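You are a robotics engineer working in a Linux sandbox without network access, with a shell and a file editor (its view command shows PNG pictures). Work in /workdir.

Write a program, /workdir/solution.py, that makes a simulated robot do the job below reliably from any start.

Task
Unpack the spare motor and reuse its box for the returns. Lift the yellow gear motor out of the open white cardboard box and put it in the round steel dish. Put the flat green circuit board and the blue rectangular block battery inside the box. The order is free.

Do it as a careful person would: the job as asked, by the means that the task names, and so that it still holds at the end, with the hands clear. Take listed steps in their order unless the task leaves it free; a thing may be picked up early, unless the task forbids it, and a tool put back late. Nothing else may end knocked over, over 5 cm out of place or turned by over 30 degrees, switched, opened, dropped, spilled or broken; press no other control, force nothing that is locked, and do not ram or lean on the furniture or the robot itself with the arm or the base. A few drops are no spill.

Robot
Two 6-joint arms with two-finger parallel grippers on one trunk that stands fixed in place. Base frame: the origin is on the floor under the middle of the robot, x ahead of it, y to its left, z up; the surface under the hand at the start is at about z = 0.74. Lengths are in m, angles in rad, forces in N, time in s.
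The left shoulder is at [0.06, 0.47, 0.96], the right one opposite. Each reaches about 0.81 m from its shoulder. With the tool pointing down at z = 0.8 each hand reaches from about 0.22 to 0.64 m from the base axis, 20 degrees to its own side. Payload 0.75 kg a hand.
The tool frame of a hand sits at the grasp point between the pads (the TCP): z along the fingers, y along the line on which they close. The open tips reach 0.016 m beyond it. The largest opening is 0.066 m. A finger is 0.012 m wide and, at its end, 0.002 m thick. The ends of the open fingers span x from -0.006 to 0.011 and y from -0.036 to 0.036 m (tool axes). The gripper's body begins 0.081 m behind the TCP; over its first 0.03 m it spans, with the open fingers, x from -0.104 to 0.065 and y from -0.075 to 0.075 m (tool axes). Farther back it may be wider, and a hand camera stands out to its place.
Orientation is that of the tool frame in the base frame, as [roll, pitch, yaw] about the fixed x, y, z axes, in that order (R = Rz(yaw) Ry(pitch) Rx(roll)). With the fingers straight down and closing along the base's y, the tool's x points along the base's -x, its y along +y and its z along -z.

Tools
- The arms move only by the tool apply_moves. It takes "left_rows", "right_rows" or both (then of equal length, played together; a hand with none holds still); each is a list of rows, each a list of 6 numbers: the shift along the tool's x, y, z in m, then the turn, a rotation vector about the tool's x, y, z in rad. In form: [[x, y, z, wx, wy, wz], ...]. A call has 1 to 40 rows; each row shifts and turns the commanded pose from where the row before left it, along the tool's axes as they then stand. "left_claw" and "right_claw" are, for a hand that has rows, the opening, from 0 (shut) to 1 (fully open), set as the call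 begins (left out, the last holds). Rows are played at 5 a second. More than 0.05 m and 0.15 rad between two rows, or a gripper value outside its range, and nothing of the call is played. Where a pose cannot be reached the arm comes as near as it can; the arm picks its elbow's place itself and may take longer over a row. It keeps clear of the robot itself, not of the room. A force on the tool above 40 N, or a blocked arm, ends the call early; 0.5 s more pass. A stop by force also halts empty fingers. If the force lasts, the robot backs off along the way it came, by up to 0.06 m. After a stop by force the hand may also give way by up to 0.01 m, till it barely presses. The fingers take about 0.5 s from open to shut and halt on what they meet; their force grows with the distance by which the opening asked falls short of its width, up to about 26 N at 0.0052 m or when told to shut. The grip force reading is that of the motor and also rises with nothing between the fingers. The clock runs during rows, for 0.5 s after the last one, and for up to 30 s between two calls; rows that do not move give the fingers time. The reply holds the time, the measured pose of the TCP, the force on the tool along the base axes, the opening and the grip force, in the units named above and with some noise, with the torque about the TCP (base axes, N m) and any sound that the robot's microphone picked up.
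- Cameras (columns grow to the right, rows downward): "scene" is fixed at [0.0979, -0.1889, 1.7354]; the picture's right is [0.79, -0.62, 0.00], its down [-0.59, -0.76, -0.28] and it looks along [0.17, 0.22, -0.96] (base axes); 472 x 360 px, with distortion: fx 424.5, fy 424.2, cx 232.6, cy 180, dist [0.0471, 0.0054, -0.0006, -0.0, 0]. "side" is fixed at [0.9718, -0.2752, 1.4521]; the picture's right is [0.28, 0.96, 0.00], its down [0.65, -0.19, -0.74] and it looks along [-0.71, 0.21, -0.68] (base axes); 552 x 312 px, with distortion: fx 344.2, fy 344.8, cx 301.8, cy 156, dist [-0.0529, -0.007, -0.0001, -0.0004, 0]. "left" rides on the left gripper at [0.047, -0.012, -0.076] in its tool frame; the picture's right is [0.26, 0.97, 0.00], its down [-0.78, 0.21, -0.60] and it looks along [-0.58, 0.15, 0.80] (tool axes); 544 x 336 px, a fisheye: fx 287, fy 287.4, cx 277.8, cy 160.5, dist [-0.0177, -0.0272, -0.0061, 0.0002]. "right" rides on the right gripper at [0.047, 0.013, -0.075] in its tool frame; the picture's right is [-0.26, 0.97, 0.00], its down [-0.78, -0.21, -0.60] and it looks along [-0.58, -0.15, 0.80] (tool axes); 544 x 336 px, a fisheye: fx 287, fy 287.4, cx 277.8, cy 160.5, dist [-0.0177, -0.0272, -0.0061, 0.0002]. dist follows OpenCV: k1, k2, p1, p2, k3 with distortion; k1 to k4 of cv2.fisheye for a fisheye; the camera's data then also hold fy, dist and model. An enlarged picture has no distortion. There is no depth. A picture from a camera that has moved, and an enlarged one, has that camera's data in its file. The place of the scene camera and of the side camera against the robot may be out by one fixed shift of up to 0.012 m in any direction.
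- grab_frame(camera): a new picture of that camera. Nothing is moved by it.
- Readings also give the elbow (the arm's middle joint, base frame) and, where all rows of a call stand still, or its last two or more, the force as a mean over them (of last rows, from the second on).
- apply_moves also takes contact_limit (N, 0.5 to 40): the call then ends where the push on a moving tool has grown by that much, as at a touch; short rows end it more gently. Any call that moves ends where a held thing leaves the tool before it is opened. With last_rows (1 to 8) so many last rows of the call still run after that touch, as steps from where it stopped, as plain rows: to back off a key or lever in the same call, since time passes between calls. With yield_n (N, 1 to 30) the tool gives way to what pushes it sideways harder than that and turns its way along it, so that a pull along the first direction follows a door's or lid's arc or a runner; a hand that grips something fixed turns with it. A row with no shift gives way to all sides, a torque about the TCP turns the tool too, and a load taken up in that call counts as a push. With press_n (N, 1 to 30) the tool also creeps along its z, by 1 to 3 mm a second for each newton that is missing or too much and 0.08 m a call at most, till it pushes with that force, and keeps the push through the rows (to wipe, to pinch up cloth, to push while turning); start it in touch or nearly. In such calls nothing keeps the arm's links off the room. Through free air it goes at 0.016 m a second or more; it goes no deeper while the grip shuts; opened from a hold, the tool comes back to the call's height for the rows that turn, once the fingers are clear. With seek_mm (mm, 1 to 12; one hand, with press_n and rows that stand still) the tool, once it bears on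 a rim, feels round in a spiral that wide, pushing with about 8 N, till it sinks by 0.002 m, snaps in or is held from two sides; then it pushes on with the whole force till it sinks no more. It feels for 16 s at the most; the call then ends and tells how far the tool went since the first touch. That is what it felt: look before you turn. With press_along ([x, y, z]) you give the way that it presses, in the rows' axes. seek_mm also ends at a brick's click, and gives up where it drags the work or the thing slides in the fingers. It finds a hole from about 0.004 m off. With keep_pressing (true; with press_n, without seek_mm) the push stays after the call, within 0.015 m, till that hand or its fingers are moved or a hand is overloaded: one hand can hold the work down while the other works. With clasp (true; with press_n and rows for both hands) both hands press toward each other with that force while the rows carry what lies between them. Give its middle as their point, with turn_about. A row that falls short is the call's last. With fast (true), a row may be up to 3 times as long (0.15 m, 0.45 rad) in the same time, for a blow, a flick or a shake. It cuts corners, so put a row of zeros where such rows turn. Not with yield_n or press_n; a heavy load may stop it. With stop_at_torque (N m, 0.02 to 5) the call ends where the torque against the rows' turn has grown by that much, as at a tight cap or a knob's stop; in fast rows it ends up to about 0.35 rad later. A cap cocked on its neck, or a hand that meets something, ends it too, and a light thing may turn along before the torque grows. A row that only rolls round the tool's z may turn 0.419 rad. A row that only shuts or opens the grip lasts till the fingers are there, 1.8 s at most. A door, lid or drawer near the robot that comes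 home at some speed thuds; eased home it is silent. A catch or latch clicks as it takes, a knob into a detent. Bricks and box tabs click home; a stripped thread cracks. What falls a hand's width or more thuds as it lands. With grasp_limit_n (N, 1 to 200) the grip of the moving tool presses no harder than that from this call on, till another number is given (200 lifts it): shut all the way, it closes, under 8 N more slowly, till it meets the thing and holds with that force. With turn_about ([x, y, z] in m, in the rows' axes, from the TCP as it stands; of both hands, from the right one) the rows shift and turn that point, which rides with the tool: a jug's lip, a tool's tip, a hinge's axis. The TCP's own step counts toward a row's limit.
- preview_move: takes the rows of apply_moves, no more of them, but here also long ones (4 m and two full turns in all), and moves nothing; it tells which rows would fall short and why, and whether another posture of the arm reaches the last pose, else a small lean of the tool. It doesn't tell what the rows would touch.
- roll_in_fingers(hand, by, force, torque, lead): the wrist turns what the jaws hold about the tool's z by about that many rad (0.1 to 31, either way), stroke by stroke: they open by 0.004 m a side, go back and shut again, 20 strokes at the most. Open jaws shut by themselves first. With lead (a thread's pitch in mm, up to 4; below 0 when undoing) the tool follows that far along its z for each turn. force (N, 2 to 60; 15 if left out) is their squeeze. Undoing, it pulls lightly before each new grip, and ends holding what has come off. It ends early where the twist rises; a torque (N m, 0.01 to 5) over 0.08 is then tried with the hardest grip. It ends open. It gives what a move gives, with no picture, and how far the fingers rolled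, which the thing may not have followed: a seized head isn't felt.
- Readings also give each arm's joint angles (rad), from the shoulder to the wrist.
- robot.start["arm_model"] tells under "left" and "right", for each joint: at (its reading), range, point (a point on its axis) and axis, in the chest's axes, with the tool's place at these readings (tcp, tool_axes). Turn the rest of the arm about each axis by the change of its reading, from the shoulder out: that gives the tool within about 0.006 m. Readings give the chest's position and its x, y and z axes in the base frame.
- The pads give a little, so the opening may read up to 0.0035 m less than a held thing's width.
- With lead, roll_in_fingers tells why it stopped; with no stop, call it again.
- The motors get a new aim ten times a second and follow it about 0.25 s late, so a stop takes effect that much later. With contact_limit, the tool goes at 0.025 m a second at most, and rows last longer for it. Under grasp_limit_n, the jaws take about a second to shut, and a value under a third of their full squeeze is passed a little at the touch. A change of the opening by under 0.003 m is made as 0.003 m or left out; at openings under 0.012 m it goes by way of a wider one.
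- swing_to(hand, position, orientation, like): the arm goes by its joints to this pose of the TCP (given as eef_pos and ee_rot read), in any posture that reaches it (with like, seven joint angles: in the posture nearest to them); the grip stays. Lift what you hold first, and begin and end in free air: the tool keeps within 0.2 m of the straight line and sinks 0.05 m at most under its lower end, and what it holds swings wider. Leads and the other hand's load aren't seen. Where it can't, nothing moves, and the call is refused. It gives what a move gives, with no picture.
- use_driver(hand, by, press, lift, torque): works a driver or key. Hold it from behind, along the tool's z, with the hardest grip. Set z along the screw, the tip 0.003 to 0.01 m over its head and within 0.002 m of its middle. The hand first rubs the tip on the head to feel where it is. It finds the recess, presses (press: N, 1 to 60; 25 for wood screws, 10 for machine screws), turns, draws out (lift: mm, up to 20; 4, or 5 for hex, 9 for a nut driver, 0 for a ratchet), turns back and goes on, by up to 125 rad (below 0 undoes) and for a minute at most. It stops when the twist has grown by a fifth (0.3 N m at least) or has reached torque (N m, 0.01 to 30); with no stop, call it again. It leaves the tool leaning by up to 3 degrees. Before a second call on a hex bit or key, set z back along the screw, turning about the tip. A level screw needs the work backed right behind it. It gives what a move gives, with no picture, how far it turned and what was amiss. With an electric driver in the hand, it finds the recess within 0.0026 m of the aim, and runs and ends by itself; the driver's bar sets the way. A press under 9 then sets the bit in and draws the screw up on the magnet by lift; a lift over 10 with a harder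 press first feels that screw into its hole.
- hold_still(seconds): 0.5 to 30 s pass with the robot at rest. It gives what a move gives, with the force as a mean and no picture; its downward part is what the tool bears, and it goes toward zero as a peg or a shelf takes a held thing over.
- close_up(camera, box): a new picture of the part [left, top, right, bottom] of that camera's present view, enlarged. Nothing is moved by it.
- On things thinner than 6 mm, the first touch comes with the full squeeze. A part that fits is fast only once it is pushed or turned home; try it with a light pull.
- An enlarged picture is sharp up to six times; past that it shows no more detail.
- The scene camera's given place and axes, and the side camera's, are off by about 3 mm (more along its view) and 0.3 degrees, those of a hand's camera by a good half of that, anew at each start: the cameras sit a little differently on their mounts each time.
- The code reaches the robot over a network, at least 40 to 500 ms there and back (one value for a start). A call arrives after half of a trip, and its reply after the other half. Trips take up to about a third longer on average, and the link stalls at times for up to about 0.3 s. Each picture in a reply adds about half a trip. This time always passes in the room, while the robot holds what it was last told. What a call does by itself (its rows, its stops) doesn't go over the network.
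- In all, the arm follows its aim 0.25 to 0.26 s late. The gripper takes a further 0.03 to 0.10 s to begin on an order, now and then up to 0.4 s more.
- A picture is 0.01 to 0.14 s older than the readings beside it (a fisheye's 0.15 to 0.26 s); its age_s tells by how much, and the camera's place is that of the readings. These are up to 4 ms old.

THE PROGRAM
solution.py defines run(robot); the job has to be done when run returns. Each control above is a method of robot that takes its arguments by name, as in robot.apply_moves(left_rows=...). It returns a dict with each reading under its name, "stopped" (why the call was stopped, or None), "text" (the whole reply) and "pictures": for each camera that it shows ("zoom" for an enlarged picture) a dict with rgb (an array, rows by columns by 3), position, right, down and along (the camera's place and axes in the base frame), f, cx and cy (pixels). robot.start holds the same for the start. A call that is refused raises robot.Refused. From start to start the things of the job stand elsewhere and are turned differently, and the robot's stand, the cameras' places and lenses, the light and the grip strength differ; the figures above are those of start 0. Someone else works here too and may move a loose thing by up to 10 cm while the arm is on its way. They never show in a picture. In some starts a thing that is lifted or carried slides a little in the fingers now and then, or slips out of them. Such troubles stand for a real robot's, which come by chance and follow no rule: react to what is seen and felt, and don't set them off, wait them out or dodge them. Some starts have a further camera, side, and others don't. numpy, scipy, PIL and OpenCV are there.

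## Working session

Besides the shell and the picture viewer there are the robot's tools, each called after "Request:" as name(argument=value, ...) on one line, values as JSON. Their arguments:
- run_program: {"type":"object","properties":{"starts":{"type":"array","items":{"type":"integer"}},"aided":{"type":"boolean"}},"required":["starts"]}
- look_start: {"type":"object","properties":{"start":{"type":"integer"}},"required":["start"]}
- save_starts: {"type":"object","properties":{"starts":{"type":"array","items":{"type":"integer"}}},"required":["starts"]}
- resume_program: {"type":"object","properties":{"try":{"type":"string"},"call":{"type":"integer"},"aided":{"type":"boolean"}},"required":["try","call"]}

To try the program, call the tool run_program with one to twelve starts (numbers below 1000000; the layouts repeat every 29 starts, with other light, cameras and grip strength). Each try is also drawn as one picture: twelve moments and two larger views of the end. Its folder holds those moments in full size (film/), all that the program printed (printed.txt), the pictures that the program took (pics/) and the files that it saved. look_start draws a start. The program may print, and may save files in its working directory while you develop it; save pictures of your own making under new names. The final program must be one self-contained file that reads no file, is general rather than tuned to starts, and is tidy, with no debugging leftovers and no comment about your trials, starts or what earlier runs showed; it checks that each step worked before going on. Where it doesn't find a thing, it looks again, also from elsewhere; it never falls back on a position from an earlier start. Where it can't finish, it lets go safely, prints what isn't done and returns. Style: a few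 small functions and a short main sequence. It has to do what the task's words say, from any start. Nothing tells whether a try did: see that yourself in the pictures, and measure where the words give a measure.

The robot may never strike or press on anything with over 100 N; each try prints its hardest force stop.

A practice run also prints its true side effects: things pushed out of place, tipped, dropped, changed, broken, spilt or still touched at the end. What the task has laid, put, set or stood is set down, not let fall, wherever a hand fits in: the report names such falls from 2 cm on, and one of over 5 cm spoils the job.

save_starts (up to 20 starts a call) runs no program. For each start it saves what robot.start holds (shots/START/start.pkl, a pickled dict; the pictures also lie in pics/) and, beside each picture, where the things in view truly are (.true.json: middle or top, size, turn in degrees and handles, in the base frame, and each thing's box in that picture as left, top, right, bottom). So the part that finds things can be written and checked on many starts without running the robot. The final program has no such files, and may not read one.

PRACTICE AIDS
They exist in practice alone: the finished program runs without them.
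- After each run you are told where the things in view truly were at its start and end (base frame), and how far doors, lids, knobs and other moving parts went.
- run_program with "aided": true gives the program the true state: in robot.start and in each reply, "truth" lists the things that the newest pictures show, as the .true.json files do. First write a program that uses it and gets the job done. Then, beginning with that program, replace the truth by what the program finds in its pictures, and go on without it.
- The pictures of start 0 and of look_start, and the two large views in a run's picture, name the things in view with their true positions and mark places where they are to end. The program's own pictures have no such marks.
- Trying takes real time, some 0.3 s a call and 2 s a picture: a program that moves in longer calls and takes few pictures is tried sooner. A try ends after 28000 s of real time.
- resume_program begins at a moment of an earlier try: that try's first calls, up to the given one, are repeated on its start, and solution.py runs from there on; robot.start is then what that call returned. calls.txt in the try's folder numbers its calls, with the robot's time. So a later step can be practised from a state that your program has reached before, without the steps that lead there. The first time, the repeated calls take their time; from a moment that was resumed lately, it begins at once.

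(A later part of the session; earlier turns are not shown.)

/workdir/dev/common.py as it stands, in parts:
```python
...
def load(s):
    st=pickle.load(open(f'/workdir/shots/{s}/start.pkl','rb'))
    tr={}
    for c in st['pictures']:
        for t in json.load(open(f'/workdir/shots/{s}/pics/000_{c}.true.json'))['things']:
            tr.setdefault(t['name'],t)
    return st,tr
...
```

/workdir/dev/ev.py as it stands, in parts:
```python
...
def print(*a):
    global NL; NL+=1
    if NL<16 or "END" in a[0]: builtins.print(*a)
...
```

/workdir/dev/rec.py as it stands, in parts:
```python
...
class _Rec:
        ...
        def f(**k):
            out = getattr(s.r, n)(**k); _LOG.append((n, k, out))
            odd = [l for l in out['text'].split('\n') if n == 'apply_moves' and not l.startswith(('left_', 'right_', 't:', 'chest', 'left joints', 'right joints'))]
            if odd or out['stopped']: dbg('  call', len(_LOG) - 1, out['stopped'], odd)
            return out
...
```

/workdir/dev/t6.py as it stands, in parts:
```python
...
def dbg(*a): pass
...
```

```bash
cd /workdir/dev && for s in 22 24 23 19 21 25 0 2 4 12; do echo "== $s $(grep -E 'slack|narrowed' ../runs/022_start$s/dbg.txt | tr '\n' ' ')"; done; grep -n -B7 -A1 TROUBLE ../runs/022_start23/dbg.txt | cut -c1-200; python3 ev.py 022 | cut -c1-220 | grep -v END
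```

```text
== 22   slack 0.05 1.9   narrowed 0.0456 0.1 
== 24   slack 0.0497 1.7   narrowed 0.0459 0.1 
== 23   slack 0.0499 1.8   narrowed 0.0458 0.1 
== 19   slack 0.0498 2.0   narrowed 0.046 0.1 
== 21   slack 0.0498 2.4   narrowed 0.0458 0.0 
== 25   slack 0.0492 0.0   narrowed 0.0462 0.1 
== 0   slack 0.049 0.2   narrowed 0.0461 0.1 
== 2   slack 0.0494 0.1   narrowed 0.0463 0.0 
== 4   slack 0.0516 0.0   narrowed 0.0464 0.0 
== 12   slack 0.0493 0.2   narrowed 0.0458 0.1 
85-   look 72 right True [ 1.3 -1.8  0.8 -0.1 -0.3 -0.1]
86-   locate circuit board [((0.91), [0.629, -0.279], None), ((0.86), [0.629, -0.28], None), ((0.38), [0.685, -0.175], None)]
87-      err circuit board [-1.7 -2.1] 0 true [0.631, -0.277, 0.746] 57.0 0
88-  grasp 1.1 [-0.0009  0.0005  0.0162]
89-      73 right to [ 0.613 -0.302  0.796] miss [ 3.   1.1 14.8  0.1 -0.8 -0.5] [-24.0, -7.8, 11.8] 0.066 0.549
90-      74 right to [ 0.613 -0.302  0.796] miss [ 5.7  2.2 14.3  0.6 -1.6 -0.5] [-12.6, -4.5, 19.0] 0.066 0.549
91-  call 75 stopped in row 3 (right hand): the force on the tool passed its limit at 40 N (the readings are from after the stop); the commanded pose is now the measured one ['stops so far: 1, the har
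92:TROUBLE 75 stopped in row 3 (right hand): the force on the tool passed its limit at 40 N (the readings are from after the stop); the commanded pose is now the measured one
93-  call 76 None ['stops so far: 1, the hardest at 40 N']
--
127-  call 100 None ['stops so far: 1, the hardest at 40 N']
128-      100 right to [ 0.618 -0.295  0.779] miss [ 2.4  0.9  3.4  0.4 -0.8 -0. ] [11.7, 6.4, 10.0] 0.066 0.575
129-  call 101 None ['stops so far: 1, the hardest at 40 N']
130-      101 right to [ 0.619 -0.294  0.769] miss [ 3.4 -0.4 12.7  0.1 -1.1 -0.4] [-18.2, -3.8, 16.3] 0.066 0.575
131-  call 102 None ['stops so far: 1, the hardest at 40 N']
132-      102 right to [ 0.619 -0.294  0.769] miss [ 6.3 -0.4 12.3  0.1 -1.4 -0.4] [-23.0, -5.2, 23.7] 0.066 0.575
133-  call 103 stopped in row 2 (right hand): the force on the tool passed its limit at 40 N (the readings are from after the stop); the commanded pose is now the measured one ['stops so far: 2, the h
134:TROUBLE 103 stopped in row 2 (right hand): the force on the tool passed its limit at 40 N (the readings are from after the stop); the commanded pose is now the measured one
135-  call 104 None ['stops so far: 2, the hardest at 40 N']
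022_start0 154
  hold motor@38 w21.2 f26 rel[-5.  2.  9.]: 46:[-5.  3. 12.] t18 end 60 32s 
  hold board@79 w49.0 f26 rel[ 1.  0. 16.]: end 101 33s 
  hold batt@125 w16.6 f26 rel[ 1. -0.  5.]: 134:[-0. -1.  8.] t2 end 146 29s 
  moved batt calls 148 149 by 10mm -1deg to [0.371, -0.126, 0.784] 16 hand 24>62mm
022_start12 225
  hold motor@42 w21.3 f33 rel[-5. -1.  6.]: 45:[-4.  1. 15.] t15 48:[-9.  1. 18.] t21 59:[-11.   2.  14.] t5 end 61 27s 
  hold motor@79 w21.3 f33 rel[-2.  5.  8.]: end 103 30s 
  moved board calls 112 114 by 66mm 12deg to [0.621, -0.217, 0.746] 0 hand 173>54mm
  moved board calls 129 130 by 4mm 0deg to [0.626, -0.215, 0.746] 0 hand 24>24mm
  moved board calls 130 131 by 1mm 35deg to [0.627, -0.215, 0.746] 0 hand 24>20mm
  moved board calls 132 133 by 4mm 0deg to [0.623, -0.218, 0.746] 0 hand 21>29mm
  hold board@151 w48.6 f33 rel[ 4. -7. 15.]: 158:[ 7. -1. 12.] t16 160:[ 7. -1. 16.] t16 end 174 28s 
  hold batt@197 w16.4 f33 rel[-1. -6.  2.]: 201:[-5. -5.  2.] t1 203:[ 1. -6. 10.] t7 208:[ 1. -7. 12.] t10 end 217 27s 
  moved batt calls 219 220 by 6mm -1deg to [0.426, -0.085, 0.784] 14 hand 32>67mm
022_start19 175
  hold motor@40 w21.7 f22 rel[ 1. -7.  4.]: 46:[-14.  -8.   4.] t1 56:[-15.  -5.   4.] t0 end 62 31s 
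  moved board calls 78 79 by 4mm 0deg to [0.555, -0.012, 0.746] 0 hand 23>21mm
  moved board calls 79 80 by 6mm -38deg to [0.553, -0.018, 0.746] 0 hand 21>26mm
  moved board calls 81 82 by 7mm 1deg to [0.548, -0.023, 0.746] 0 hand 26>28mm
  hold board@100 w49.0 f22 rel[ 8. -5.  8.]: 107:[ 9. -2. 11.] t22 120:[ 7. -4. 11.] t23 end 123 32s 
  moved board calls 124 125 by 13mm 1deg to [0.281, -0.045, 0.765] 0 hand 20>33mm
  moved board calls 125 126 by 11mm 0deg to [0.28, -0.046, 0.754] 1 hand 20>20mm
  hold batt@147 w16.7 f22 rel[ 6. -1.  6.]: 152:[4. 2. 5.] t0 155:[ 5. -3.  5.] t1 end 167 28s 
  moved batt calls 169 170 by 34mm 0deg to [0.283, -0.078, 0.761] 124 hand 28>64mm
022_start2 155
  hold motor@38 w21.3 f33 rel[12. -4.  8.]: 46:[15. -2. 10.] t26 end 60 40s 
  hold board@79 w48.9 f32 rel[-2.  2. 15.]: 86:[-0.  0. 18.] t26 end 101 38s 
  hold batt@125 w16.4 f33 rel[1. 0. 5.]: end 147 37s 
  moved batt calls 149 150 by 34mm -1deg to [0.33, -0.108, 0.759] 116 hand 27>63mm
022_start21 178
  hold motor@38 w26.4 f33 rel[-3.  1.  7.]: 44:[-7.  2.  6.] t24 end 71 42s 
  moved board calls 79 81 by 93mm 1deg to [0.365, 0.035, 0.746] 0 hand 169>55mm
  hold board@105 w48.8 f34 rel[17.  1.  9.]: end 128 29s 
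  moved board calls 129 130 by 13mm 0deg to [0.263, -0.184, 0.768] 5 hand 21>29mm
  moved board calls 130 131 by 15mm 0deg to [0.263, -0.184, 0.753] 0 hand 21>21mm
  hold batt@150 w16.4 f34 rel[1. 0. 3.]: end 170 24s 
  moved board calls 172 173 by 9mm 0deg to [0.254, -0.185, 0.753] 4 hand 56>90mm
  moved batt calls 172 173 by 36mm 2deg to [0.292, -0.179, 0.758] 115 hand 27>60mm
022_start22 152
  hold motor@40 w21.2 f33 rel[-3.  2.  9.]: 48:[-4.  1. 11.] t2 end 61 28s 
  hold board@78 w48.7 f33 rel[ 3.  1. 10.]: 85:[ 4. -2. 18.] t19 end 101 29s 
  moved board calls 102 103 by 12mm 0deg to [0.292, 0.184, 0.764] 0 hand 16>27mm
  moved board calls 103 104 by 10mm 0deg to [0.292, 0.184, 0.754] 1 hand 16>17mm
  hold batt@124 w16.4 f33 rel[0. 4. 9.]: 130:[1. 0. 7.] t15 end 144 26s 
  moved batt calls 146 147 by 36mm -1deg to [0.266, 0.201, 0.761] 125 hand 34>64mm
022_start23 203
  hold motor@42 w27.0 f28 rel[-1. -4.  6.]: end 63 26s 
  hold board@130 w48.9 f28 rel[ 3. -3.  8.]: 137:[10. -0. 13.] t13 148:[ 7.  1. 12.] t16 end 152 27s 
  moved board calls 153 154 by 13mm -1deg to [0.313, -0.068, 0.766] 0 hand 17>30mm
  moved board calls 154 155 by 12mm 1deg to [0.312, -0.068, 0.754] 0 hand 18>18mm
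  hold batt@175 w16.6 f28 rel[-1.  2.  6.]: 181:[9. 1. 6.] t1 193:[5. 1. 6.] t1 end 195 26s 
  moved batt calls 197 198 by 37mm 2deg to [0.326, -0.039, 0.76] 120 hand 29>61mm
022_start24 156
  hold motor@43 w27.0 f32 rel[-4.  1.  8.]: 49:[-4. -3.  7.] t23 end 65 29s 
  hold board@83 w48.9 f32 rel[ 6.  4. 10.]: 90:[-1.  2. 10.] t18 end 105 30s 
  moved board calls 106 107 by 14mm -1deg to [0.277, -0.104, 0.769] 7 hand 12>27mm
  moved board calls 107 108 by 13mm 0deg to [0.278, -0.104, 0.756] 7 hand 13>14mm
  hold batt@128 w16.5 f32 rel[3. 1. 3.]: 134:[-3.  3.  1.] t3 end 148 28s 
  moved board calls 150 151 by 5mm 1deg to [0.274, -0.104, 0.76] 31 hand 54>86mm
  moved batt calls 150 151 by 38mm 10deg to [0.304, -0.088, 0.759] 115 hand 25>57mm
  moved board calls 151 152 by 9mm -6deg to [0.266, -0.103, 0.755] 16 hand 82>114mm
  moved batt calls 151 152 by 4mm -7deg to [0.303, -0.086, 0.756] 106 hand 89>118mm
022_start25 155
  hold motor@41 w21.4 f25 rel[-5.  2.  4.]: 47:[-5. -0.  6.] t1 end 62 31s 
  hold board@79 w48.8 f25 rel[ 2.  3. 13.]: 85:[ 4.  2. 15.] t2 86:[ 8. -1. 18.] t29 100:[ 5. -1. 16.] t5 end 102 34s 
  hold batt@127 w16.4 f25 rel[ 4. -1.  7.]: 133:[6. 2. 8.] t18 end 147 34s 
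  moved board calls 146 147 by 6mm 1deg to [0.287, 0.119, 0.756] 8 hand 41>40mm
  moved box calls 146 147 by 6mm 0deg to [0.286, 0.121, 0.788] 0 hand 10>10mm
022_start4 209
  hold motor@38 w21.2 f30 rel[12. -3.  7.]: end 60 30s 
  moved board calls 68 70 by 82mm -3deg to [0.6, -0.017, 0.746] 0 hand 182>61mm
  moved board calls 70 72 by 14mm 0deg to [0.614, -0.014, 0.746] 0 hand 110>109mm
  moved board calls 92 93 by 9mm -10deg to [0.606, -0.012, 0.746] 0 hand 22>22mm
  moved board calls 112 113 by 7mm -9deg to [0.602, -0.01, 0.746] 0 hand 22>22mm
  moved box calls 153 154 by 6mm -1deg to [0.266, -0.118, 0.788] 0 hand 16>10mm
  hold board@134 w49.0 f29 rel[-7. -0. 24.]: end 156 31s 
  hold batt@179 w16.5 f30 rel[ 2. -1.  4.]: 185:[ 3. -1.  6.] t2 end 201 30s 
```

```bash
cd /workdir/dev && cat > t10.py <<'E'
import sys,pickle,glob,numpy as np
for d in sorted(glob.glob('../runs/'+sys.argv[1]+'*')):
    L=pickle.load(open(d+'/log.pkl','rb'))
    for i,(n,k,o) in enumerate(L):
        for s in ('left','right'):
            c=k.get(s+'_claw')
            if c and 0.0502<c*0.066<0.0515:
                out=[]
                for j in range(i-1,i+6):
                    n2,k2,o2=L[j]
                    if 't' not in o2: continue
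                    tr={t['name']:t for t in o2.get('truth',[])}
                    b=tr.get('blinker kit board'); x=tr.get('spares box')
                    cc=k2.get(s+'_claw')
                    out.append('%s w%.1f f%.1f z%.0f b%s x%s'%('-' if cc is None else '%.1f'%(cc*66),o2[s+'_grip_width']*1e3,o2[s+'_finger_force'],o2[s+'_eef_pos'][2]*1e3-740,b and round(b['centre'][2]*1e3-740),x and round(x['centre'][2]*1e3-788)))
                print(d[-8:],' | '.join(out))
E
python3 t10.py 022
```

```text
2_start0 - w49.0 f26.4 z38 b23 x0 | 50.4 w49.0 f0.2 z38 b16 x0 | - w49.0 f0.1 z38 b16 x0 | - w49.0 f0.1 z48 b16 x0 | 53.5 w52.7 f0.1 z48 b16 x1 | 46.0 w46.1 f0.1 z49 b16 x0 | - w46.1 f0.0 z66 b16 x0
_start12 - w48.6 f33.1 z34 b18 x0 | 50.4 w49.3 f0.2 z30 b16 x0 | - w49.3 f0.0 z31 b16 x0 | - w49.3 f0.1 z44 b16 x0 | 53.5 w52.8 f0.0 z45 b16 x1 | 46.0 w45.8 f0.1 z45 b15 x0 | - w45.8 f0.0 z66 b15 x0
_start19 - w49.0 f22.0 z33 b22 x0 | 50.4 w49.8 f2.0 z30 b12 x0 | - w49.8 f1.6 z30 b12 x0 | - w49.8 f2.0 z44 b25 x0 | 53.5 w52.8 f0.0 z44 b14 x1 | 46.0 w46.0 f0.1 z46 b13 x0 | - w46.0 f0.1 z63 b13 x0
2_start2 - w48.9 f33.1 z39 b23 x0 | 50.4 w49.4 f0.1 z39 b13 x0 | - w49.4 f0.0 z39 b13 x0 | - w49.4 f0.0 z48 b13 x0 | - w49.4 f0.0 z54 b13 x0 | 53.5 w53.3 f0.1 z56 b13 x0 | 46.0 w46.3 f0.0 z56 b13 x0
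_start21 - w48.8 f33.1 z26 b17 x0 | 50.4 w49.8 f2.4 z26 b15 x0 | - w49.8 f2.7 z26 b15 x0 | - w49.8 f2.5 z39 b28 x0 | 53.5 w52.6 f0.1 z40 b13 x1 | 46.0 w45.8 f0.0 z40 b13 x0 | - w45.8 f0.0 z55 b13 x0
_start22 - w48.7 f33.3 z28 b11 x0 | 50.4 w50.0 f1.9 z27 b11 x0 | - w49.8 f2.4 z28 b12 x0 | - w49.8 f1.7 z39 b24 x0 | 53.5 w52.5 f0.1 z41 b14 x2 | 46.0 w45.6 f0.1 z42 b13 x0 | - w45.6 f0.0 z56 b13 x0
_start23 - w48.9 f28.2 z30 b18 x0 | 50.4 w49.9 f1.8 z29 b12 x0 | - w49.9 f1.7 z28 b13 x0 | - w49.9 f1.7 z42 b26 x0 | 53.5 w52.6 f0.1 z43 b14 x1 | 46.0 w45.8 f0.1 z44 b13 x0 | - w45.8 f0.0 z61 b13 x0
_start24 - w48.9 f32.4 z28 b17 x0 | 50.4 w49.7 f1.7 z28 b15 x0 | - w49.7 f1.5 z27 b15 x0 | - w49.7 f1.4 z42 b29 x0 | 53.5 w52.9 f0.2 z43 b16 x1 | 46.0 w45.9 f0.1 z44 b16 x0 | - w45.9 f0.1 z60 b16 x0
_start25 - w48.8 f25.1 z33 b16 x0 | 50.4 w49.2 f0.0 z33 b15 x0 | - w49.2 f0.2 z38 b15 x0 | - w49.2 f0.0 z48 b15 x0 | 53.5 w53.2 f0.1 z48 b15 x0 | 46.0 w46.2 f0.1 z49 b15 x0 | - w46.2 f0.1 z64 b15 x0
2_start4 - w49.0 f29.2 z43 b22 x0 | 50.4 w51.6 f0.0 z43 b15 x0 | - w51.6 f0.2 z43 b15 x0 | - w51.6 f0.1 z56 b15 x0 | 53.5 w54.5 f0.0 z57 b15 x0 | 46.0 w46.4 f0.0 z58 b15 x0 | - w46.4 f0.0 z74 b15 x0
```

```bash
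cd /workdir/dev && cat pics.py; sed -n 70,90p ../runs/022_start23/dbg.txt | cut -c1-170; python3 - <<'E'
import pickle,numpy as np
L=pickle.load(open('../runs/022_start23/log.pkl','rb'))
seen={}
for n,k,o in L:
    for t in o.get('truth',[]):
        if 'fan' in t['name'] or 'filter' in t['name'] or 'scale' in t['name'] or 'extract' in t['name']: seen.setdefault(t['name'],[]).append(t)
for n,v in seen.items(): print(n,{k:v[0][k] for k in v[0] if k not in('box','name')}, v[-1]['centre'])
for i in (73,74,75,101,103,126,128,129,130): 
    o=L[i][2]
    if 't' in o: print(i,o['right_eef_pos'],o['right_ee_rot'],o['right_ft_force'],o['right_moment'])
E
```

```text
import sys,pickle,glob,cv2,numpy as np
from common import save,grid
L=pickle.load(open(glob.glob(f'../runs/{sys.argv[1]}')[0]+'/log.pkl','rb'))
ids=[int(a) for a in sys.argv[2:]]
ims=[]
for i in ids:
    p=list(L[i][2]['pictures'].values())[0]['rgb'].copy(); cv2.putText(p,str(i),(5,22),0,.7,(255,255,0),2); ims.append(p)
save('h.png',grid(ims,2 if len(ims)<5 else 3))
      57 left to [0.566 0.164 0.837] miss [-0.6  0.4  1.1  0.   0.   0. ] [-17.6, 10.3, 2.4] 0.027 0.547
      58 left to [0.569 0.161 0.824] miss [-0.4  0.8 -1.5  0.2  0.2  0. ] [-17.0, 10.7, 3.2] 0.027 0.55
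      59 left to [0.572 0.159 0.81 ] miss [ 1.6 -1.1  3.4 -0.4 -0.8 -0. ] [-6.4, 4.8, 4.4] 0.027 0.553
      60 left to [0.576 0.157 0.796] miss [-0.2 -0.2 -2.   0.1  0.2  0.1] [-17.8, 11.1, 2.6] 0.027 0.556
      61 left to [0.579 0.154 0.783] miss [-0.6 -0.3  0.7 -0.2 -0.1 -0.3] [-9.5, 4.9, 5.1] 0.027 0.559
      62 left to [0.58  0.154 0.779] miss [ 1.   0.6  0.4  0.  -0.2  0.1] [-19.1, 12.1, 4.3] 0.027 0.56
      65 left to [0.581 0.154 0.804] miss [ 0.5  1.9 -7.6  0.2  0.4  0. ] [0.3, -0.9, -8.4] 0.0471 0.562
      66 left to [0.572 0.161 0.842] miss [ 2.5 -0.4  4.5 -0.6 -0.8 -0.1] [19.9, -11.6, -4.3] 0.0471 0.554
      67 left to [0.562 0.167 0.88 ] miss [-0.3 -1.4  1.4 -0.1 -0.  -0.1] [20.3, -11.0, -3.8] 0.0471 0.549
      68 left to [0.527 0.189 0.905] miss [-1.  -1.5  0.9  0.2  0.1  0. ] [18.9, -10.7, -0.6] 0.066 0.515
   look 69 left True [ 0.1 -0.1  0.1 -0.  -0.1  0. ]
   inside motor 1.1
ways circuit board [((2.0), 'right', 0), ((3.6), 'right', 0), ((5.4), 'right', -38)]
      70 left to [0.25 0.47 1.08] miss [-2.9  3.1  3.4 -1.2 -1.6 -0.1] [7.9, -0.7, 0.8] 0.066 0.375
      71 right to [ 0.596 -0.326  0.905] miss [ 3.  -4.3  7.6 -0.6 -0.7 -0.1] [-22.0, -5.8, -3.6] 0.066 0.543
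   look 72 right True [ 1.3 -1.8  0.8 -0.1 -0.3 -0.1]
   locate circuit board [((0.91), [0.629, -0.279], None), ((0.86), [0.629, -0.28], None), ((0.38), [0.685, -0.175], None)]
      err circuit board [-1.7 -2.1] 0 true [0.631, -0.277, 0.746] 57.0 0
  grasp 1.1 [-0.0009  0.0005  0.0162]
      73 right to [ 0.613 -0.302  0.796] miss [ 3.   1.1 14.8  0.1 -0.8 -0.5] [-24.0, -7.8, 11.8] 0.066 0.549
      74 right to [ 0.613 -0.302  0.796] miss [ 5.7  2.2 14.3  0.6 -1.6 -0.5] [-12.6, -4.5, 19.0] 0.066 0.549
new carbon filter {'centre': [0.271, -0.599, 0.745], 'size': [0.12, 0.01, 0.114], 'yaw': -135.0, 'tilt': 90, 'foot_top_z': [0.74, 0.75]} [0.271, -0.599, 0.745]
kitchen scale tare button {'centre': [0.39, -0.631, 0.759], 'handles': [[0.39, -0.631, 0.761]], 'moves': 'slides', 'axis': [0.0, 0.0, -1.0], 'now': -0.0, 'shut_open': [0.0, 0.002]} [0.39, -0.631, 0.759]
clogged carbon filter {'centre': [0.716, -0.306, 0.829], 'size': [0.12, 0.01, 0.114], 'yaw': -135.0, 'tilt': 0, 'foot_top_z': [0.772, 0.886]} [0.729, -0.303, 0.829]
fume fan {'centre': [0.735, -0.325, 0.816], 'size': [0.13, 0.076, 0.152], 'yaw': -135.0, 'tilt': 0, 'foot_top_z': [0.74, 0.892]} [0.749, -0.322, 0.816]
fan power key {'centre': [0.737, -0.267, 0.755], 'handles': [[0.736, -0.266, 0.755]], 'moves': 'slides', 'axis': [0.71, -0.71, 0.0], 'now': -0.0, 'shut_open': [0.0, 0.002]} [0.749, -0.264, 0.755]
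fan rotor {'centre': [0.737, -0.322, 0.827], 'moves': 'turns', 'axis': [0.71, -0.71, 0.0], 'pivot': [0.739, -0.324, 0.827], 'now': 1.1, 'shut_open': [0.0, 360.0]} [0.737, -0.322, 0.827]
73 [0.6181, -0.2962, 0.8066] [-3.103, 0.225, -2.094] [-24.0, -7.8, 11.8] [-0.41, -0.95, -0.4]
74 [0.6207, -0.2949, 0.8059] [-3.095, 0.241, -2.091] [-12.6, -4.5, 19.0] [-0.55, -1.87, -0.79]
75 [0.6217, -0.295, 0.8059] [-3.091, 0.242, -2.087] [5.6, 1.8, 3.1] [-0.36, -0.33, -0.15]
101 [0.6245, -0.2917, 0.7799] [3.084, -0.072, 1.044] [-18.2, -3.8, 16.3] [-0.76, -0.94, -0.28]
103 [0.629, -0.291, 0.7793] [3.074, -0.079, 1.045] [19.2, 6.5, 1.4] [-0.13, -0.36, -0.1]
126 [0.622, -0.2833, 0.7762] [-3.128, 0.262, -2.085] [-21.5, -6.1, 3.7] [0.09, 0.1, -0.02]
128 [0.6259, -0.2788, 0.7543] [-3.124, 0.26, -2.08] [-22.1, -7.5, 9.8] [-0.13, 0.54, 0.2]
129 [0.6292, -0.277, 0.7543] [-3.119, 0.265, -2.077] [-23.7, -8.5, 11.3] [0.07, 0.29, 0.14]
130 [0.6292, -0.274, 0.7543] [-3.121, 0.268, -2.075] [-18.7, -5.1, 9.0] [-0.08, 0.16, 0.08]
```

View /workdir/runs/022_start23/film.png

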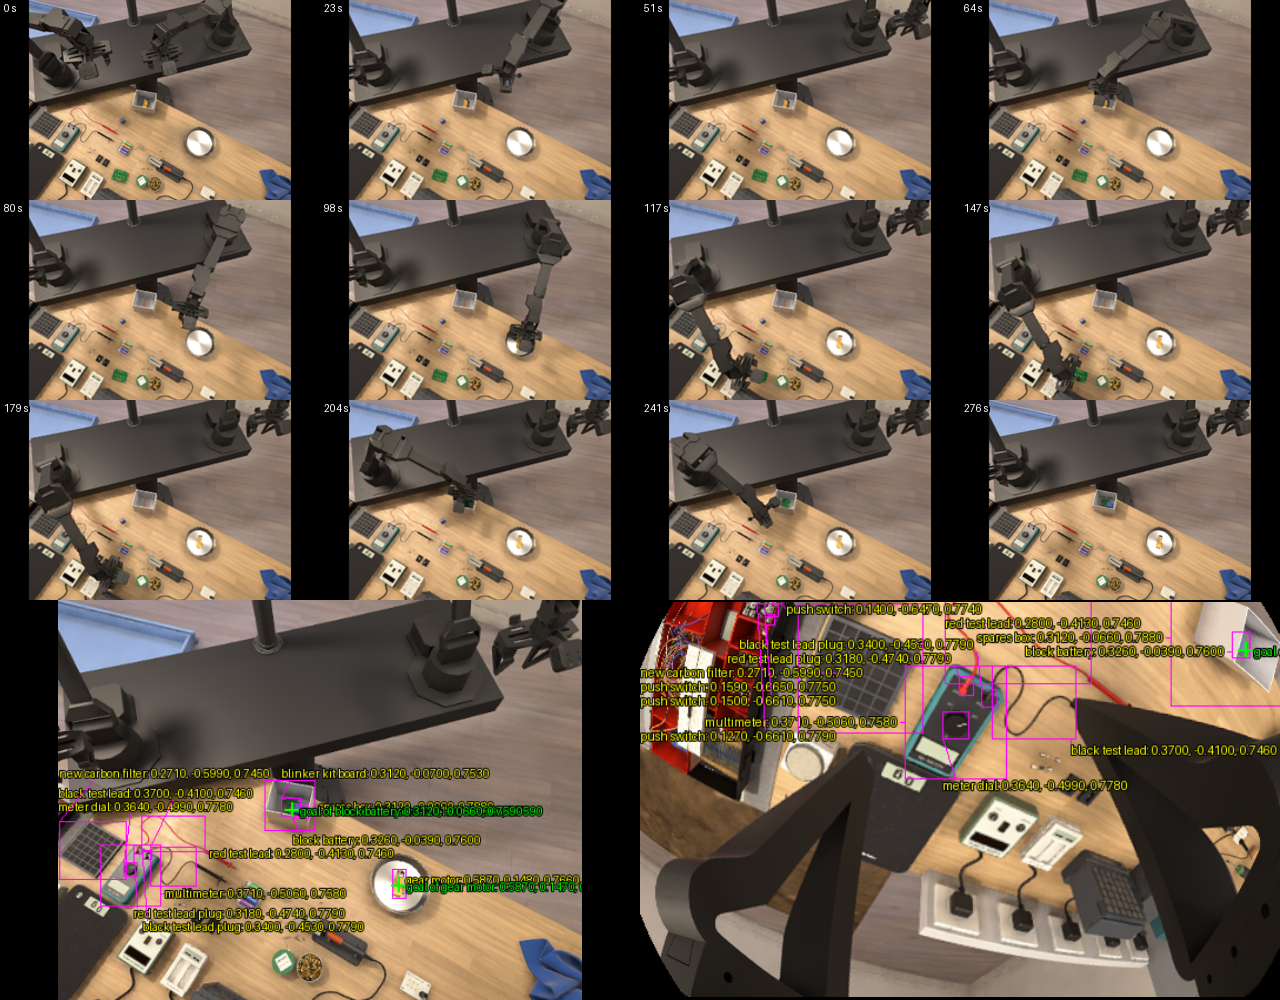

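```bash
cd /workdir/dev && cat > t11.py <<'E'
import sys,re,glob,numpy as np
n2=0
for d in sorted(sum([glob.glob('../runs/'+p+'*') for p in sys.argv[1:]],[])):
    seq=[];last=None
    def flush():
        global n2
        if len(seq)==2: n2+=1
        if len(seq)>=3: print(d[-11:],last,' > '.join('%d:%.0f(z%.0f) fz%.0f'%(i,np.linalg.norm(m[:3]),m[2],f[2]) for i,m,f in seq))
    for l in open(d+'/dbg.txt'):
        m=re.match(r'\s+(\d+) (\w+) to \[(.*?)\] miss \[(.*?)\] \[(.*?)\]',l)
        if not m: continue
        g=(m[2],m[3])
        if g!=last: flush(); seq=[]; last=g
        seq.append((int(m[1]),np.array(m[4].split(),float),np.array(m[5].split(','),float)))
    flush()
print('two steps',n2)
E
python3 t11.py 020 021 022 | cut -c1-170; cat t6.py
```

```text
/020_start1 ('right', '0.354 0.005 0.908') 157:5(z-4) fz5 > 158:6(z-6) fz4 > 159:6(z-6) fz-1
/020_start5 ('left', ' 0.308 -0.024  0.881') 33:5(z-5) fz-1 > 34:5(z-5) fz-2 > 35:3(z-3) fz-4
/020_start8 ('right', ' 0.316 -0.052  0.876') 163:13(z12) fz1 > 164:9(z9) fz5 > 165:0(z0) fz4
021_start15 ('left', '0.253 0.234 0.908') 51:5(z5) fz2 > 52:5(z4) fz5 > 53:1(z-0) fz4
021_start19 ('left', '0.32  0.136 0.908') 50:6(z5) fz0 > 51:5(z5) fz-3 > 52:2(z2) fz-2
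021_start20 ('right', ' 0.334 -0.17   0.912') 92:5(z5) fz3 > 93:5(z5) fz1 > 94:2(z1) fz1
021_start23 ('right', ' 0.625 -0.286  0.771') 81:12(z10) fz11 > 82:12(z10) fz16 > 83:12(z10) fz18
021_start23 ('right', ' 0.617 -0.296  0.79 ') 106:5(z-4) fz-1 > 107:6(z-6) fz-2 > 108:4(z-4) fz-2
021_start23 ('right', ' 0.618 -0.294  0.773') 109:14(z14) fz6 > 110:9(z8) fz9 > 111:8(z7) fz12
021_start24 ('right', ' 0.276 -0.112  0.793') 192:11(z10) fz25 > 193:11(z10) fz33 > 194:11(z10) fz39
021_start28 ('left', '0.243 0.143 0.908') 172:6(z6) fz2 > 173:5(z5) fz5 > 174:2(z-2) fz3
022_start12 ('left', '0.539 0.164 0.91 ') 89:6(z6) fz-2 > 90:6(z5) fz4 > 91:5(z5) fz4
022_start19 ('left', '0.313 0.132 0.914') 48:6(z5) fz-2 > 49:5(z4) fz0 > 50:2(z2) fz2
/022_start4 ('right', ' 0.609 -0.009  0.793') 115:26(z-24) fz-9 > 116:13(z-12) fz-8 > 117:1(z-1) fz-8
two steps 140
"""planner on the stored scene views: t6.py <ds names>"""
import sys,pickle,PIL.Image as I
exec(''.join(open(f).read() for f in('p1_see.py','p2_find.py','p3_arm.py','p4_plan.py','p5_act.py')))
def dbg(*a): pass
def compare(t): pass
class B: pass
def desc(arm,h): return 's%.3f t%2.0f'%(arm.stretch(h),np.degrees(np.arccos(-h[2,2])))
ims=[]
for r in sys.argv[1:]:
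    r=r.replace('s','_start'); R=B(); R.start=pickle.load(open('../runs/%s/log.pkl'%r,'rb'))[0][2]; b=Bench(R)
    V,C=pickle.load(open('ds/%s.pkl'%r,'rb')); v=View(*V[C[0]['i']])
    for t in THINGS: t.pose=t.holder=None
    for t in THINGS: search(v,t)
    b.clutter=clutter_map(v); o=[]
    ims.append(np.hstack([np.stack([v.plan(v.rgb[...,k],cell=GRID) for k in range(3)],-1),np.repeat(b.clutter[...,None]*1900,3,2)]).astype(np.uint8)[::-1])
    for th in JOBS:
        w=sorted(ways_to_fetch(b,th),key=lambda w:w[0])
        if not w: o.append('NONE'); continue
        c,a,g,an=w[0]; d,p=best_delivery(b,a,th,np.linalg.inv(frame(turn=-UP*an)@g),JOBS[th])
        o.append('%s %4.1f %s %s%s > %4.1f %s'%(th.name[-5:],c,a.side[0],desc(a,th.pose@g),' turn%d'%np.degrees(an) if an else '',d,desc(a,JOBS[th].pose@p)))
        th.pose=None; th.holder=JOBS[th]
    print(r[9:],' | '.join(o),flush=True)
I.fromarray(np.vstack(ims[:3])).resize((1240,350*len(ims[:3]))).save('h.png')
```

```bash
cd /workdir/dev && ls ds | tr '\n' ' '; cat ed.py; cat ds.py; nproc; L=$(ls ds | sed 's/.pkl//; s/_start/s/' | grep -E '^(020|021|016|013)'); echo $L | tr ' ' '\n' | xargs -P 6 -n 4 python3 t6.py 2>&1 | sort -n > plan_before.txt; cut -c1-200 plan_before.txt
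```

```text
010_start0.pkl 011_start1.pkl 011_start2.pkl 011_start3.pkl 011_start9.pkl 013_start0.pkl 013_start12.pkl 013_start2.pkl 013_start4.pkl 016_start12.pkl 016_start13.pkl 016_start14.pkl 016_start16.pkl 016_start26.pkl 020_start1.pkl 020_start10.pkl 020_start11.pkl 020_start16.pkl 020_start3.pkl 020_start5.pkl 020_start6.pkl 020_start7.pkl 020_start8.pkl 020_start9.pkl 021_start15.pkl 021_start17.pkl 021_start18.pkl 021_start19.pkl 021_start20.pkl 021_start21.pkl 021_start22.pkl 021_start23.pkl 021_start24.pkl 021_start25.pkl 021_start27.pkl 021_start28.pkl def sub(f,a,b):
    s=open(f).read(); assert s.count(a)==1,(f,s.count(a),a); open(f,'w').write(s.replace(a,b))
def cut(f,a,b,new):
    s=open(f).read(); i=s.index(a); j=s.index(b,i) if b else len(s); open(f,'w').write(s[:i]+new+s[j:])
"""replays runs and stores the cases of locate / follow_rim / shows_inside with the truth -> ds/<run>.pkl"""
import sys,pickle,os,numpy as np
def build(run):
    d='/workdir/runs/'+run; src=open(d+'/solution.py').read(); L=pickle.load(open(d+'/log.pkl','rb'))
    os.makedirs('/tmp/rp/'+run,exist_ok=True); os.chdir('/tmp/rp/'+run)
    G={'__name__':'sol'}; exec(src,G)
    class Fake:
        start=L[0][2]; Refused=RuntimeError; i=0
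        def __getattr__(s,n):
            def f(**k):
                Fake.i+=1; assert L[Fake.i][0]==n,(Fake.i,n); return L[Fake.i][2]
            return f
    V={}; C=[]; depth=[0]
    def hook(name):
        if name not in G: return
        old=G[name]
        def new(view,thing,*a):
            if Fake.i not in V: V[Fake.i]=(view.rgb,view.seen>.5,view.lens,view.pose.copy())
            tr={}
            for n,k,o in L[:Fake.i+1]:
                for t in o.get('truth') or []: tr[t['name']]=t
            if not depth[0]: C.append(dict(fn=name if name!='follow' else 'follow_rim' if thing.name in('box','dish') else 'locate',i=Fake.i,thing=thing.name,args=[thing.pose[:3,3].copy()] if name=='follow' else [getattr(x,'name',x) for x in a],state={t.name:(None if t.pose is None else t.pose.copy(),t.size) for t in G['THINGS']},truth={k:tr.get(v) for k,v in G['_NAMES'].items()}))
            depth[0]+=1
            try: return old(view,thing,*a)
            finally: depth[0]-=1
        G[name]=new
    for n in('follow_rim','follow','locate','shows_inside'): hook(n)
    try: G['_run'](G['_Rec'](Fake()))
    except Exception as e: print(run,'ended',repr(e))
    pickle.dump((V,C),open('/workdir/dev/ds/%s.pkl'%run,'wb')); print(run,len(V),len(C))
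for r in sys.argv[1:]: build(r)
2
0 motor  1.1 r s0.479 t 1 >  1.0 s0.564 t17 | board  9.1 r s0.577 t36 >  3.8 s0.458 t 8 | ttery  0.1 r s0.342 t 1 >  0.0 s0.487 t 1
1 motor  0.0 l s0.543 t 0 >  0.0 s0.301 t 0 | board 10.3 l s0.567 t35 turn-64 >  4.0 s0.529 t 6 | ttery  0.1 r s0.382 t 0 >  0.1 s0.556 t 4
2 motor  2.9 r s0.482 t 2 >  2.7 s0.574 t24 | board  5.6 r s0.567 t32 >  3.0 s0.470 t 7 | ttery  0.2 r s0.340 t 0 >  0.2 s0.477 t 1
3 motor  0.0 l s0.533 t 0 >  0.0 s0.336 t 0 | board 11.8 r s0.577 t35 turn-32 >  3.6 s0.518 t 8 | ttery  0.1 r s0.367 t 2 >  0.0 s0.552 t 2
4 motor  0.6 r s0.434 t 0 >  0.6 s0.561 t14 | board  5.3 r s0.577 t27 >  2.2 s0.414 t 4 | ttery  0.1 r s0.371 t 2 >  0.0 s0.433 t 2
5 motor  0.1 l s0.556 t 0 >  0.0 s0.306 t 0 | board  7.5 l s0.577 t34 >  3.1 s0.541 t 8 | ttery  0.1 r s0.356 t 0 >  0.1 s0.510 t 1
6 motor  0.0 l s0.505 t 0 >  0.0 s0.309 t 0 | board  2.2 l s0.562 t21 >  1.2 s0.506 t 2 | ttery  0.4 r s0.436 t 2 >  0.2 s0.556 t 4
7 motor  1.1 r s0.458 t 1 >  0.9 s0.563 t16 | board  8.1 r s0.564 t29 turn45 >  2.5 s0.451 t 4 | ttery  1.3 r s0.320 t 6 >  0.1 s0.482 t 6
8 motor  0.8 l s0.576 t 7 >  0.0 s0.368 t 7 | board 12.1 r s0.577 t37 turn69 >  4.7 s0.471 t 7 | ttery  0.2 r s0.385 t 1 >  0.1 s0.490 t 2
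9 motor  4.1 l s0.577 t11 >  0.0 s0.537 t11 | board  2.4 r s0.577 t 7 >  0.2 s0.549 t 5 | ttery  0.5 r s0.373 t 9 >  0.2 s0.537 t 8
10 motor  0.2 l s0.565 t 7 >  0.0 s0.398 t 7 | board  8.1 r s0.545 t29 >  2.7 s0.573 t 7 | ttery  0.6 r s0.446 t 2 >  0.4 s0.561 t 8
11 motor  0.0 l s0.556 t 5 >  0.0 s0.297 t 5 | board  9.6 l s0.566 t34 turn48 >  3.5 s0.558 t 7 | ttery  0.2 r s0.413 t 1 >  0.1 s0.547 t 2
12 motor  6.2 r s0.530 t 0 > 67.0 s0.587 t52 | board  5.3 r s0.559 t15 turn80 >  0.7 s0.536 t 0 | ttery  2.1 r s0.285 t27 >  0.2 s0.474 t20
12 motor  6.3 r s0.530 t 0 > 63.8 s0.588 t52 | board  5.3 r s0.559 t15 turn80 >  0.7 s0.536 t 0 | ttery  2.1 r s0.285 t27 >  0.2 s0.474 t20
13 motor  6.0 r s0.474 t 0 > 17.4 s0.577 t42 | board  1.8 r s0.563 t14 >  0.7 s0.479 t 2 | ttery  1.6 r s0.365 t10 >  0.0 s0.433 t10
14 motor  0.1 l s0.541 t 1 >  0.0 s0.303 t 1 | board 12.5 l s0.569 t40 turn48 >  5.5 s0.525 t 9 | ttery  2.7 r s0.320 t 4 >  2.5 s0.577 t17
15 motor  0.0 l s0.500 t 0 >  0.0 s0.306 t 1 | board  8.2 l s0.576 t39 >  5.0 s0.468 t 8 | ttery  2.9 r s0.285 t 5 >  0.3 s0.543 t 6
16 motor  2.6 l s0.577 t 9 >  0.0 s0.388 t 9 | board 12.4 l s0.566 t35 turn56 >  7.2 s0.577 t11 | ttery  0.8 r s0.269 t13 >  0.0 s0.490 t13
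16 motor  2.6 l s0.577 t 9 >  0.0 s0.391 t 9 | board 12.4 l s0.567 t35 turn56 >  7.1 s0.577 t10 | ttery  0.8 r s0.269 t14 >  0.0 s0.488 t14
17 motor  2.2 r s0.460 t 1 >  2.1 s0.571 t22 | board  9.9 r s0.577 t31 turn-63 >  2.9 s0.451 t 5 | ttery  0.2 r s0.286 t 1 >  0.1 s0.462 t 2
18 motor  0.3 l s0.559 t 5 >  0.0 s0.273 t 5 | board  9.6 l s0.566 t33 turn45 >  3.5 s0.557 t 6 | ttery  0.1 r s0.430 t 1 >  0.0 s0.495 t 1
19 motor  0.2 l s0.554 t 1 >  0.0 s0.435 t 1 | board  8.6 r s0.571 t30 turn-60 >  2.6 s0.471 t 5 | ttery  0.1 r s0.406 t 0 >  0.1 s0.484 t 1
20 motor  0.3 r s0.428 t 1 >  0.3 s0.560 t 7 | board  3.8 r s0.568 t28 >  2.0 s0.406 t 5 | ttery  0.3 r s0.298 t 4 >  0.0 s0.433 t 4
21 motor  2.6 r s0.354 t 1 >  2.5 s0.573 t23 | board  2.1 r s0.565 t19 >  1.0 s0.354 t 1 | ttery  0.1 r s0.241 t 0 >  0.1 s0.357 t 1
22 motor  0.2 l s0.365 t 2 >  0.1 s0.238 t 5 | board  1.6 l s0.574 t 7 >  0.2 s0.372 t 5 | ttery  3.6 l s0.569 t37 >  1.2 s0.344 t22
23 motor  0.8 l s0.568 t 6 >  0.4 s0.561 t15 | board  1.6 r s0.560 t14 >  0.8 s0.474 t 0 | ttery  0.4 r s0.407 t 2 >  0.2 s0.475 t 4
24 motor  1.8 r s0.416 t 1 >  1.8 s0.569 t21 | board  1.9 r s0.562 t19 >  1.0 s0.417 t 1 | ttery  0.2 r s0.275 t 3 >  0.0 s0.428 t 3
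25 motor  0.1 l s0.420 t 1 >  0.0 s0.312 t 1 | board  4.9 l s0.566 t32 >  2.9 s0.406 t 6 | ttery  4.3 r s0.370 t 2 >  4.1 s0.577 t14
26 motor  0.5 l s0.568 t 6 >  0.0 s0.381 t 7 | board  4.0 r s0.577 t23 >  1.7 s0.495 t 2 | ttery  5.1 r s0.312 t17 >  0.3 s0.513 t16
27 motor  1.7 r s0.471 t 2 >  1.6 s0.568 t20 | board 10.1 l s0.577 t41 >  5.5 s0.563 t11 | ttery  0.4 r s0.279 t 4 >  0.2 s0.475 t 5
28 motor  0.0 l s0.404 t 0 >  0.0 s0.304 t 0 | board  8.2 l s0.564 t29 turn83 >  2.5 s0.396 t 5 | ttery  1.1 l s0.562 t25 >  0.1 s0.344 t20
```

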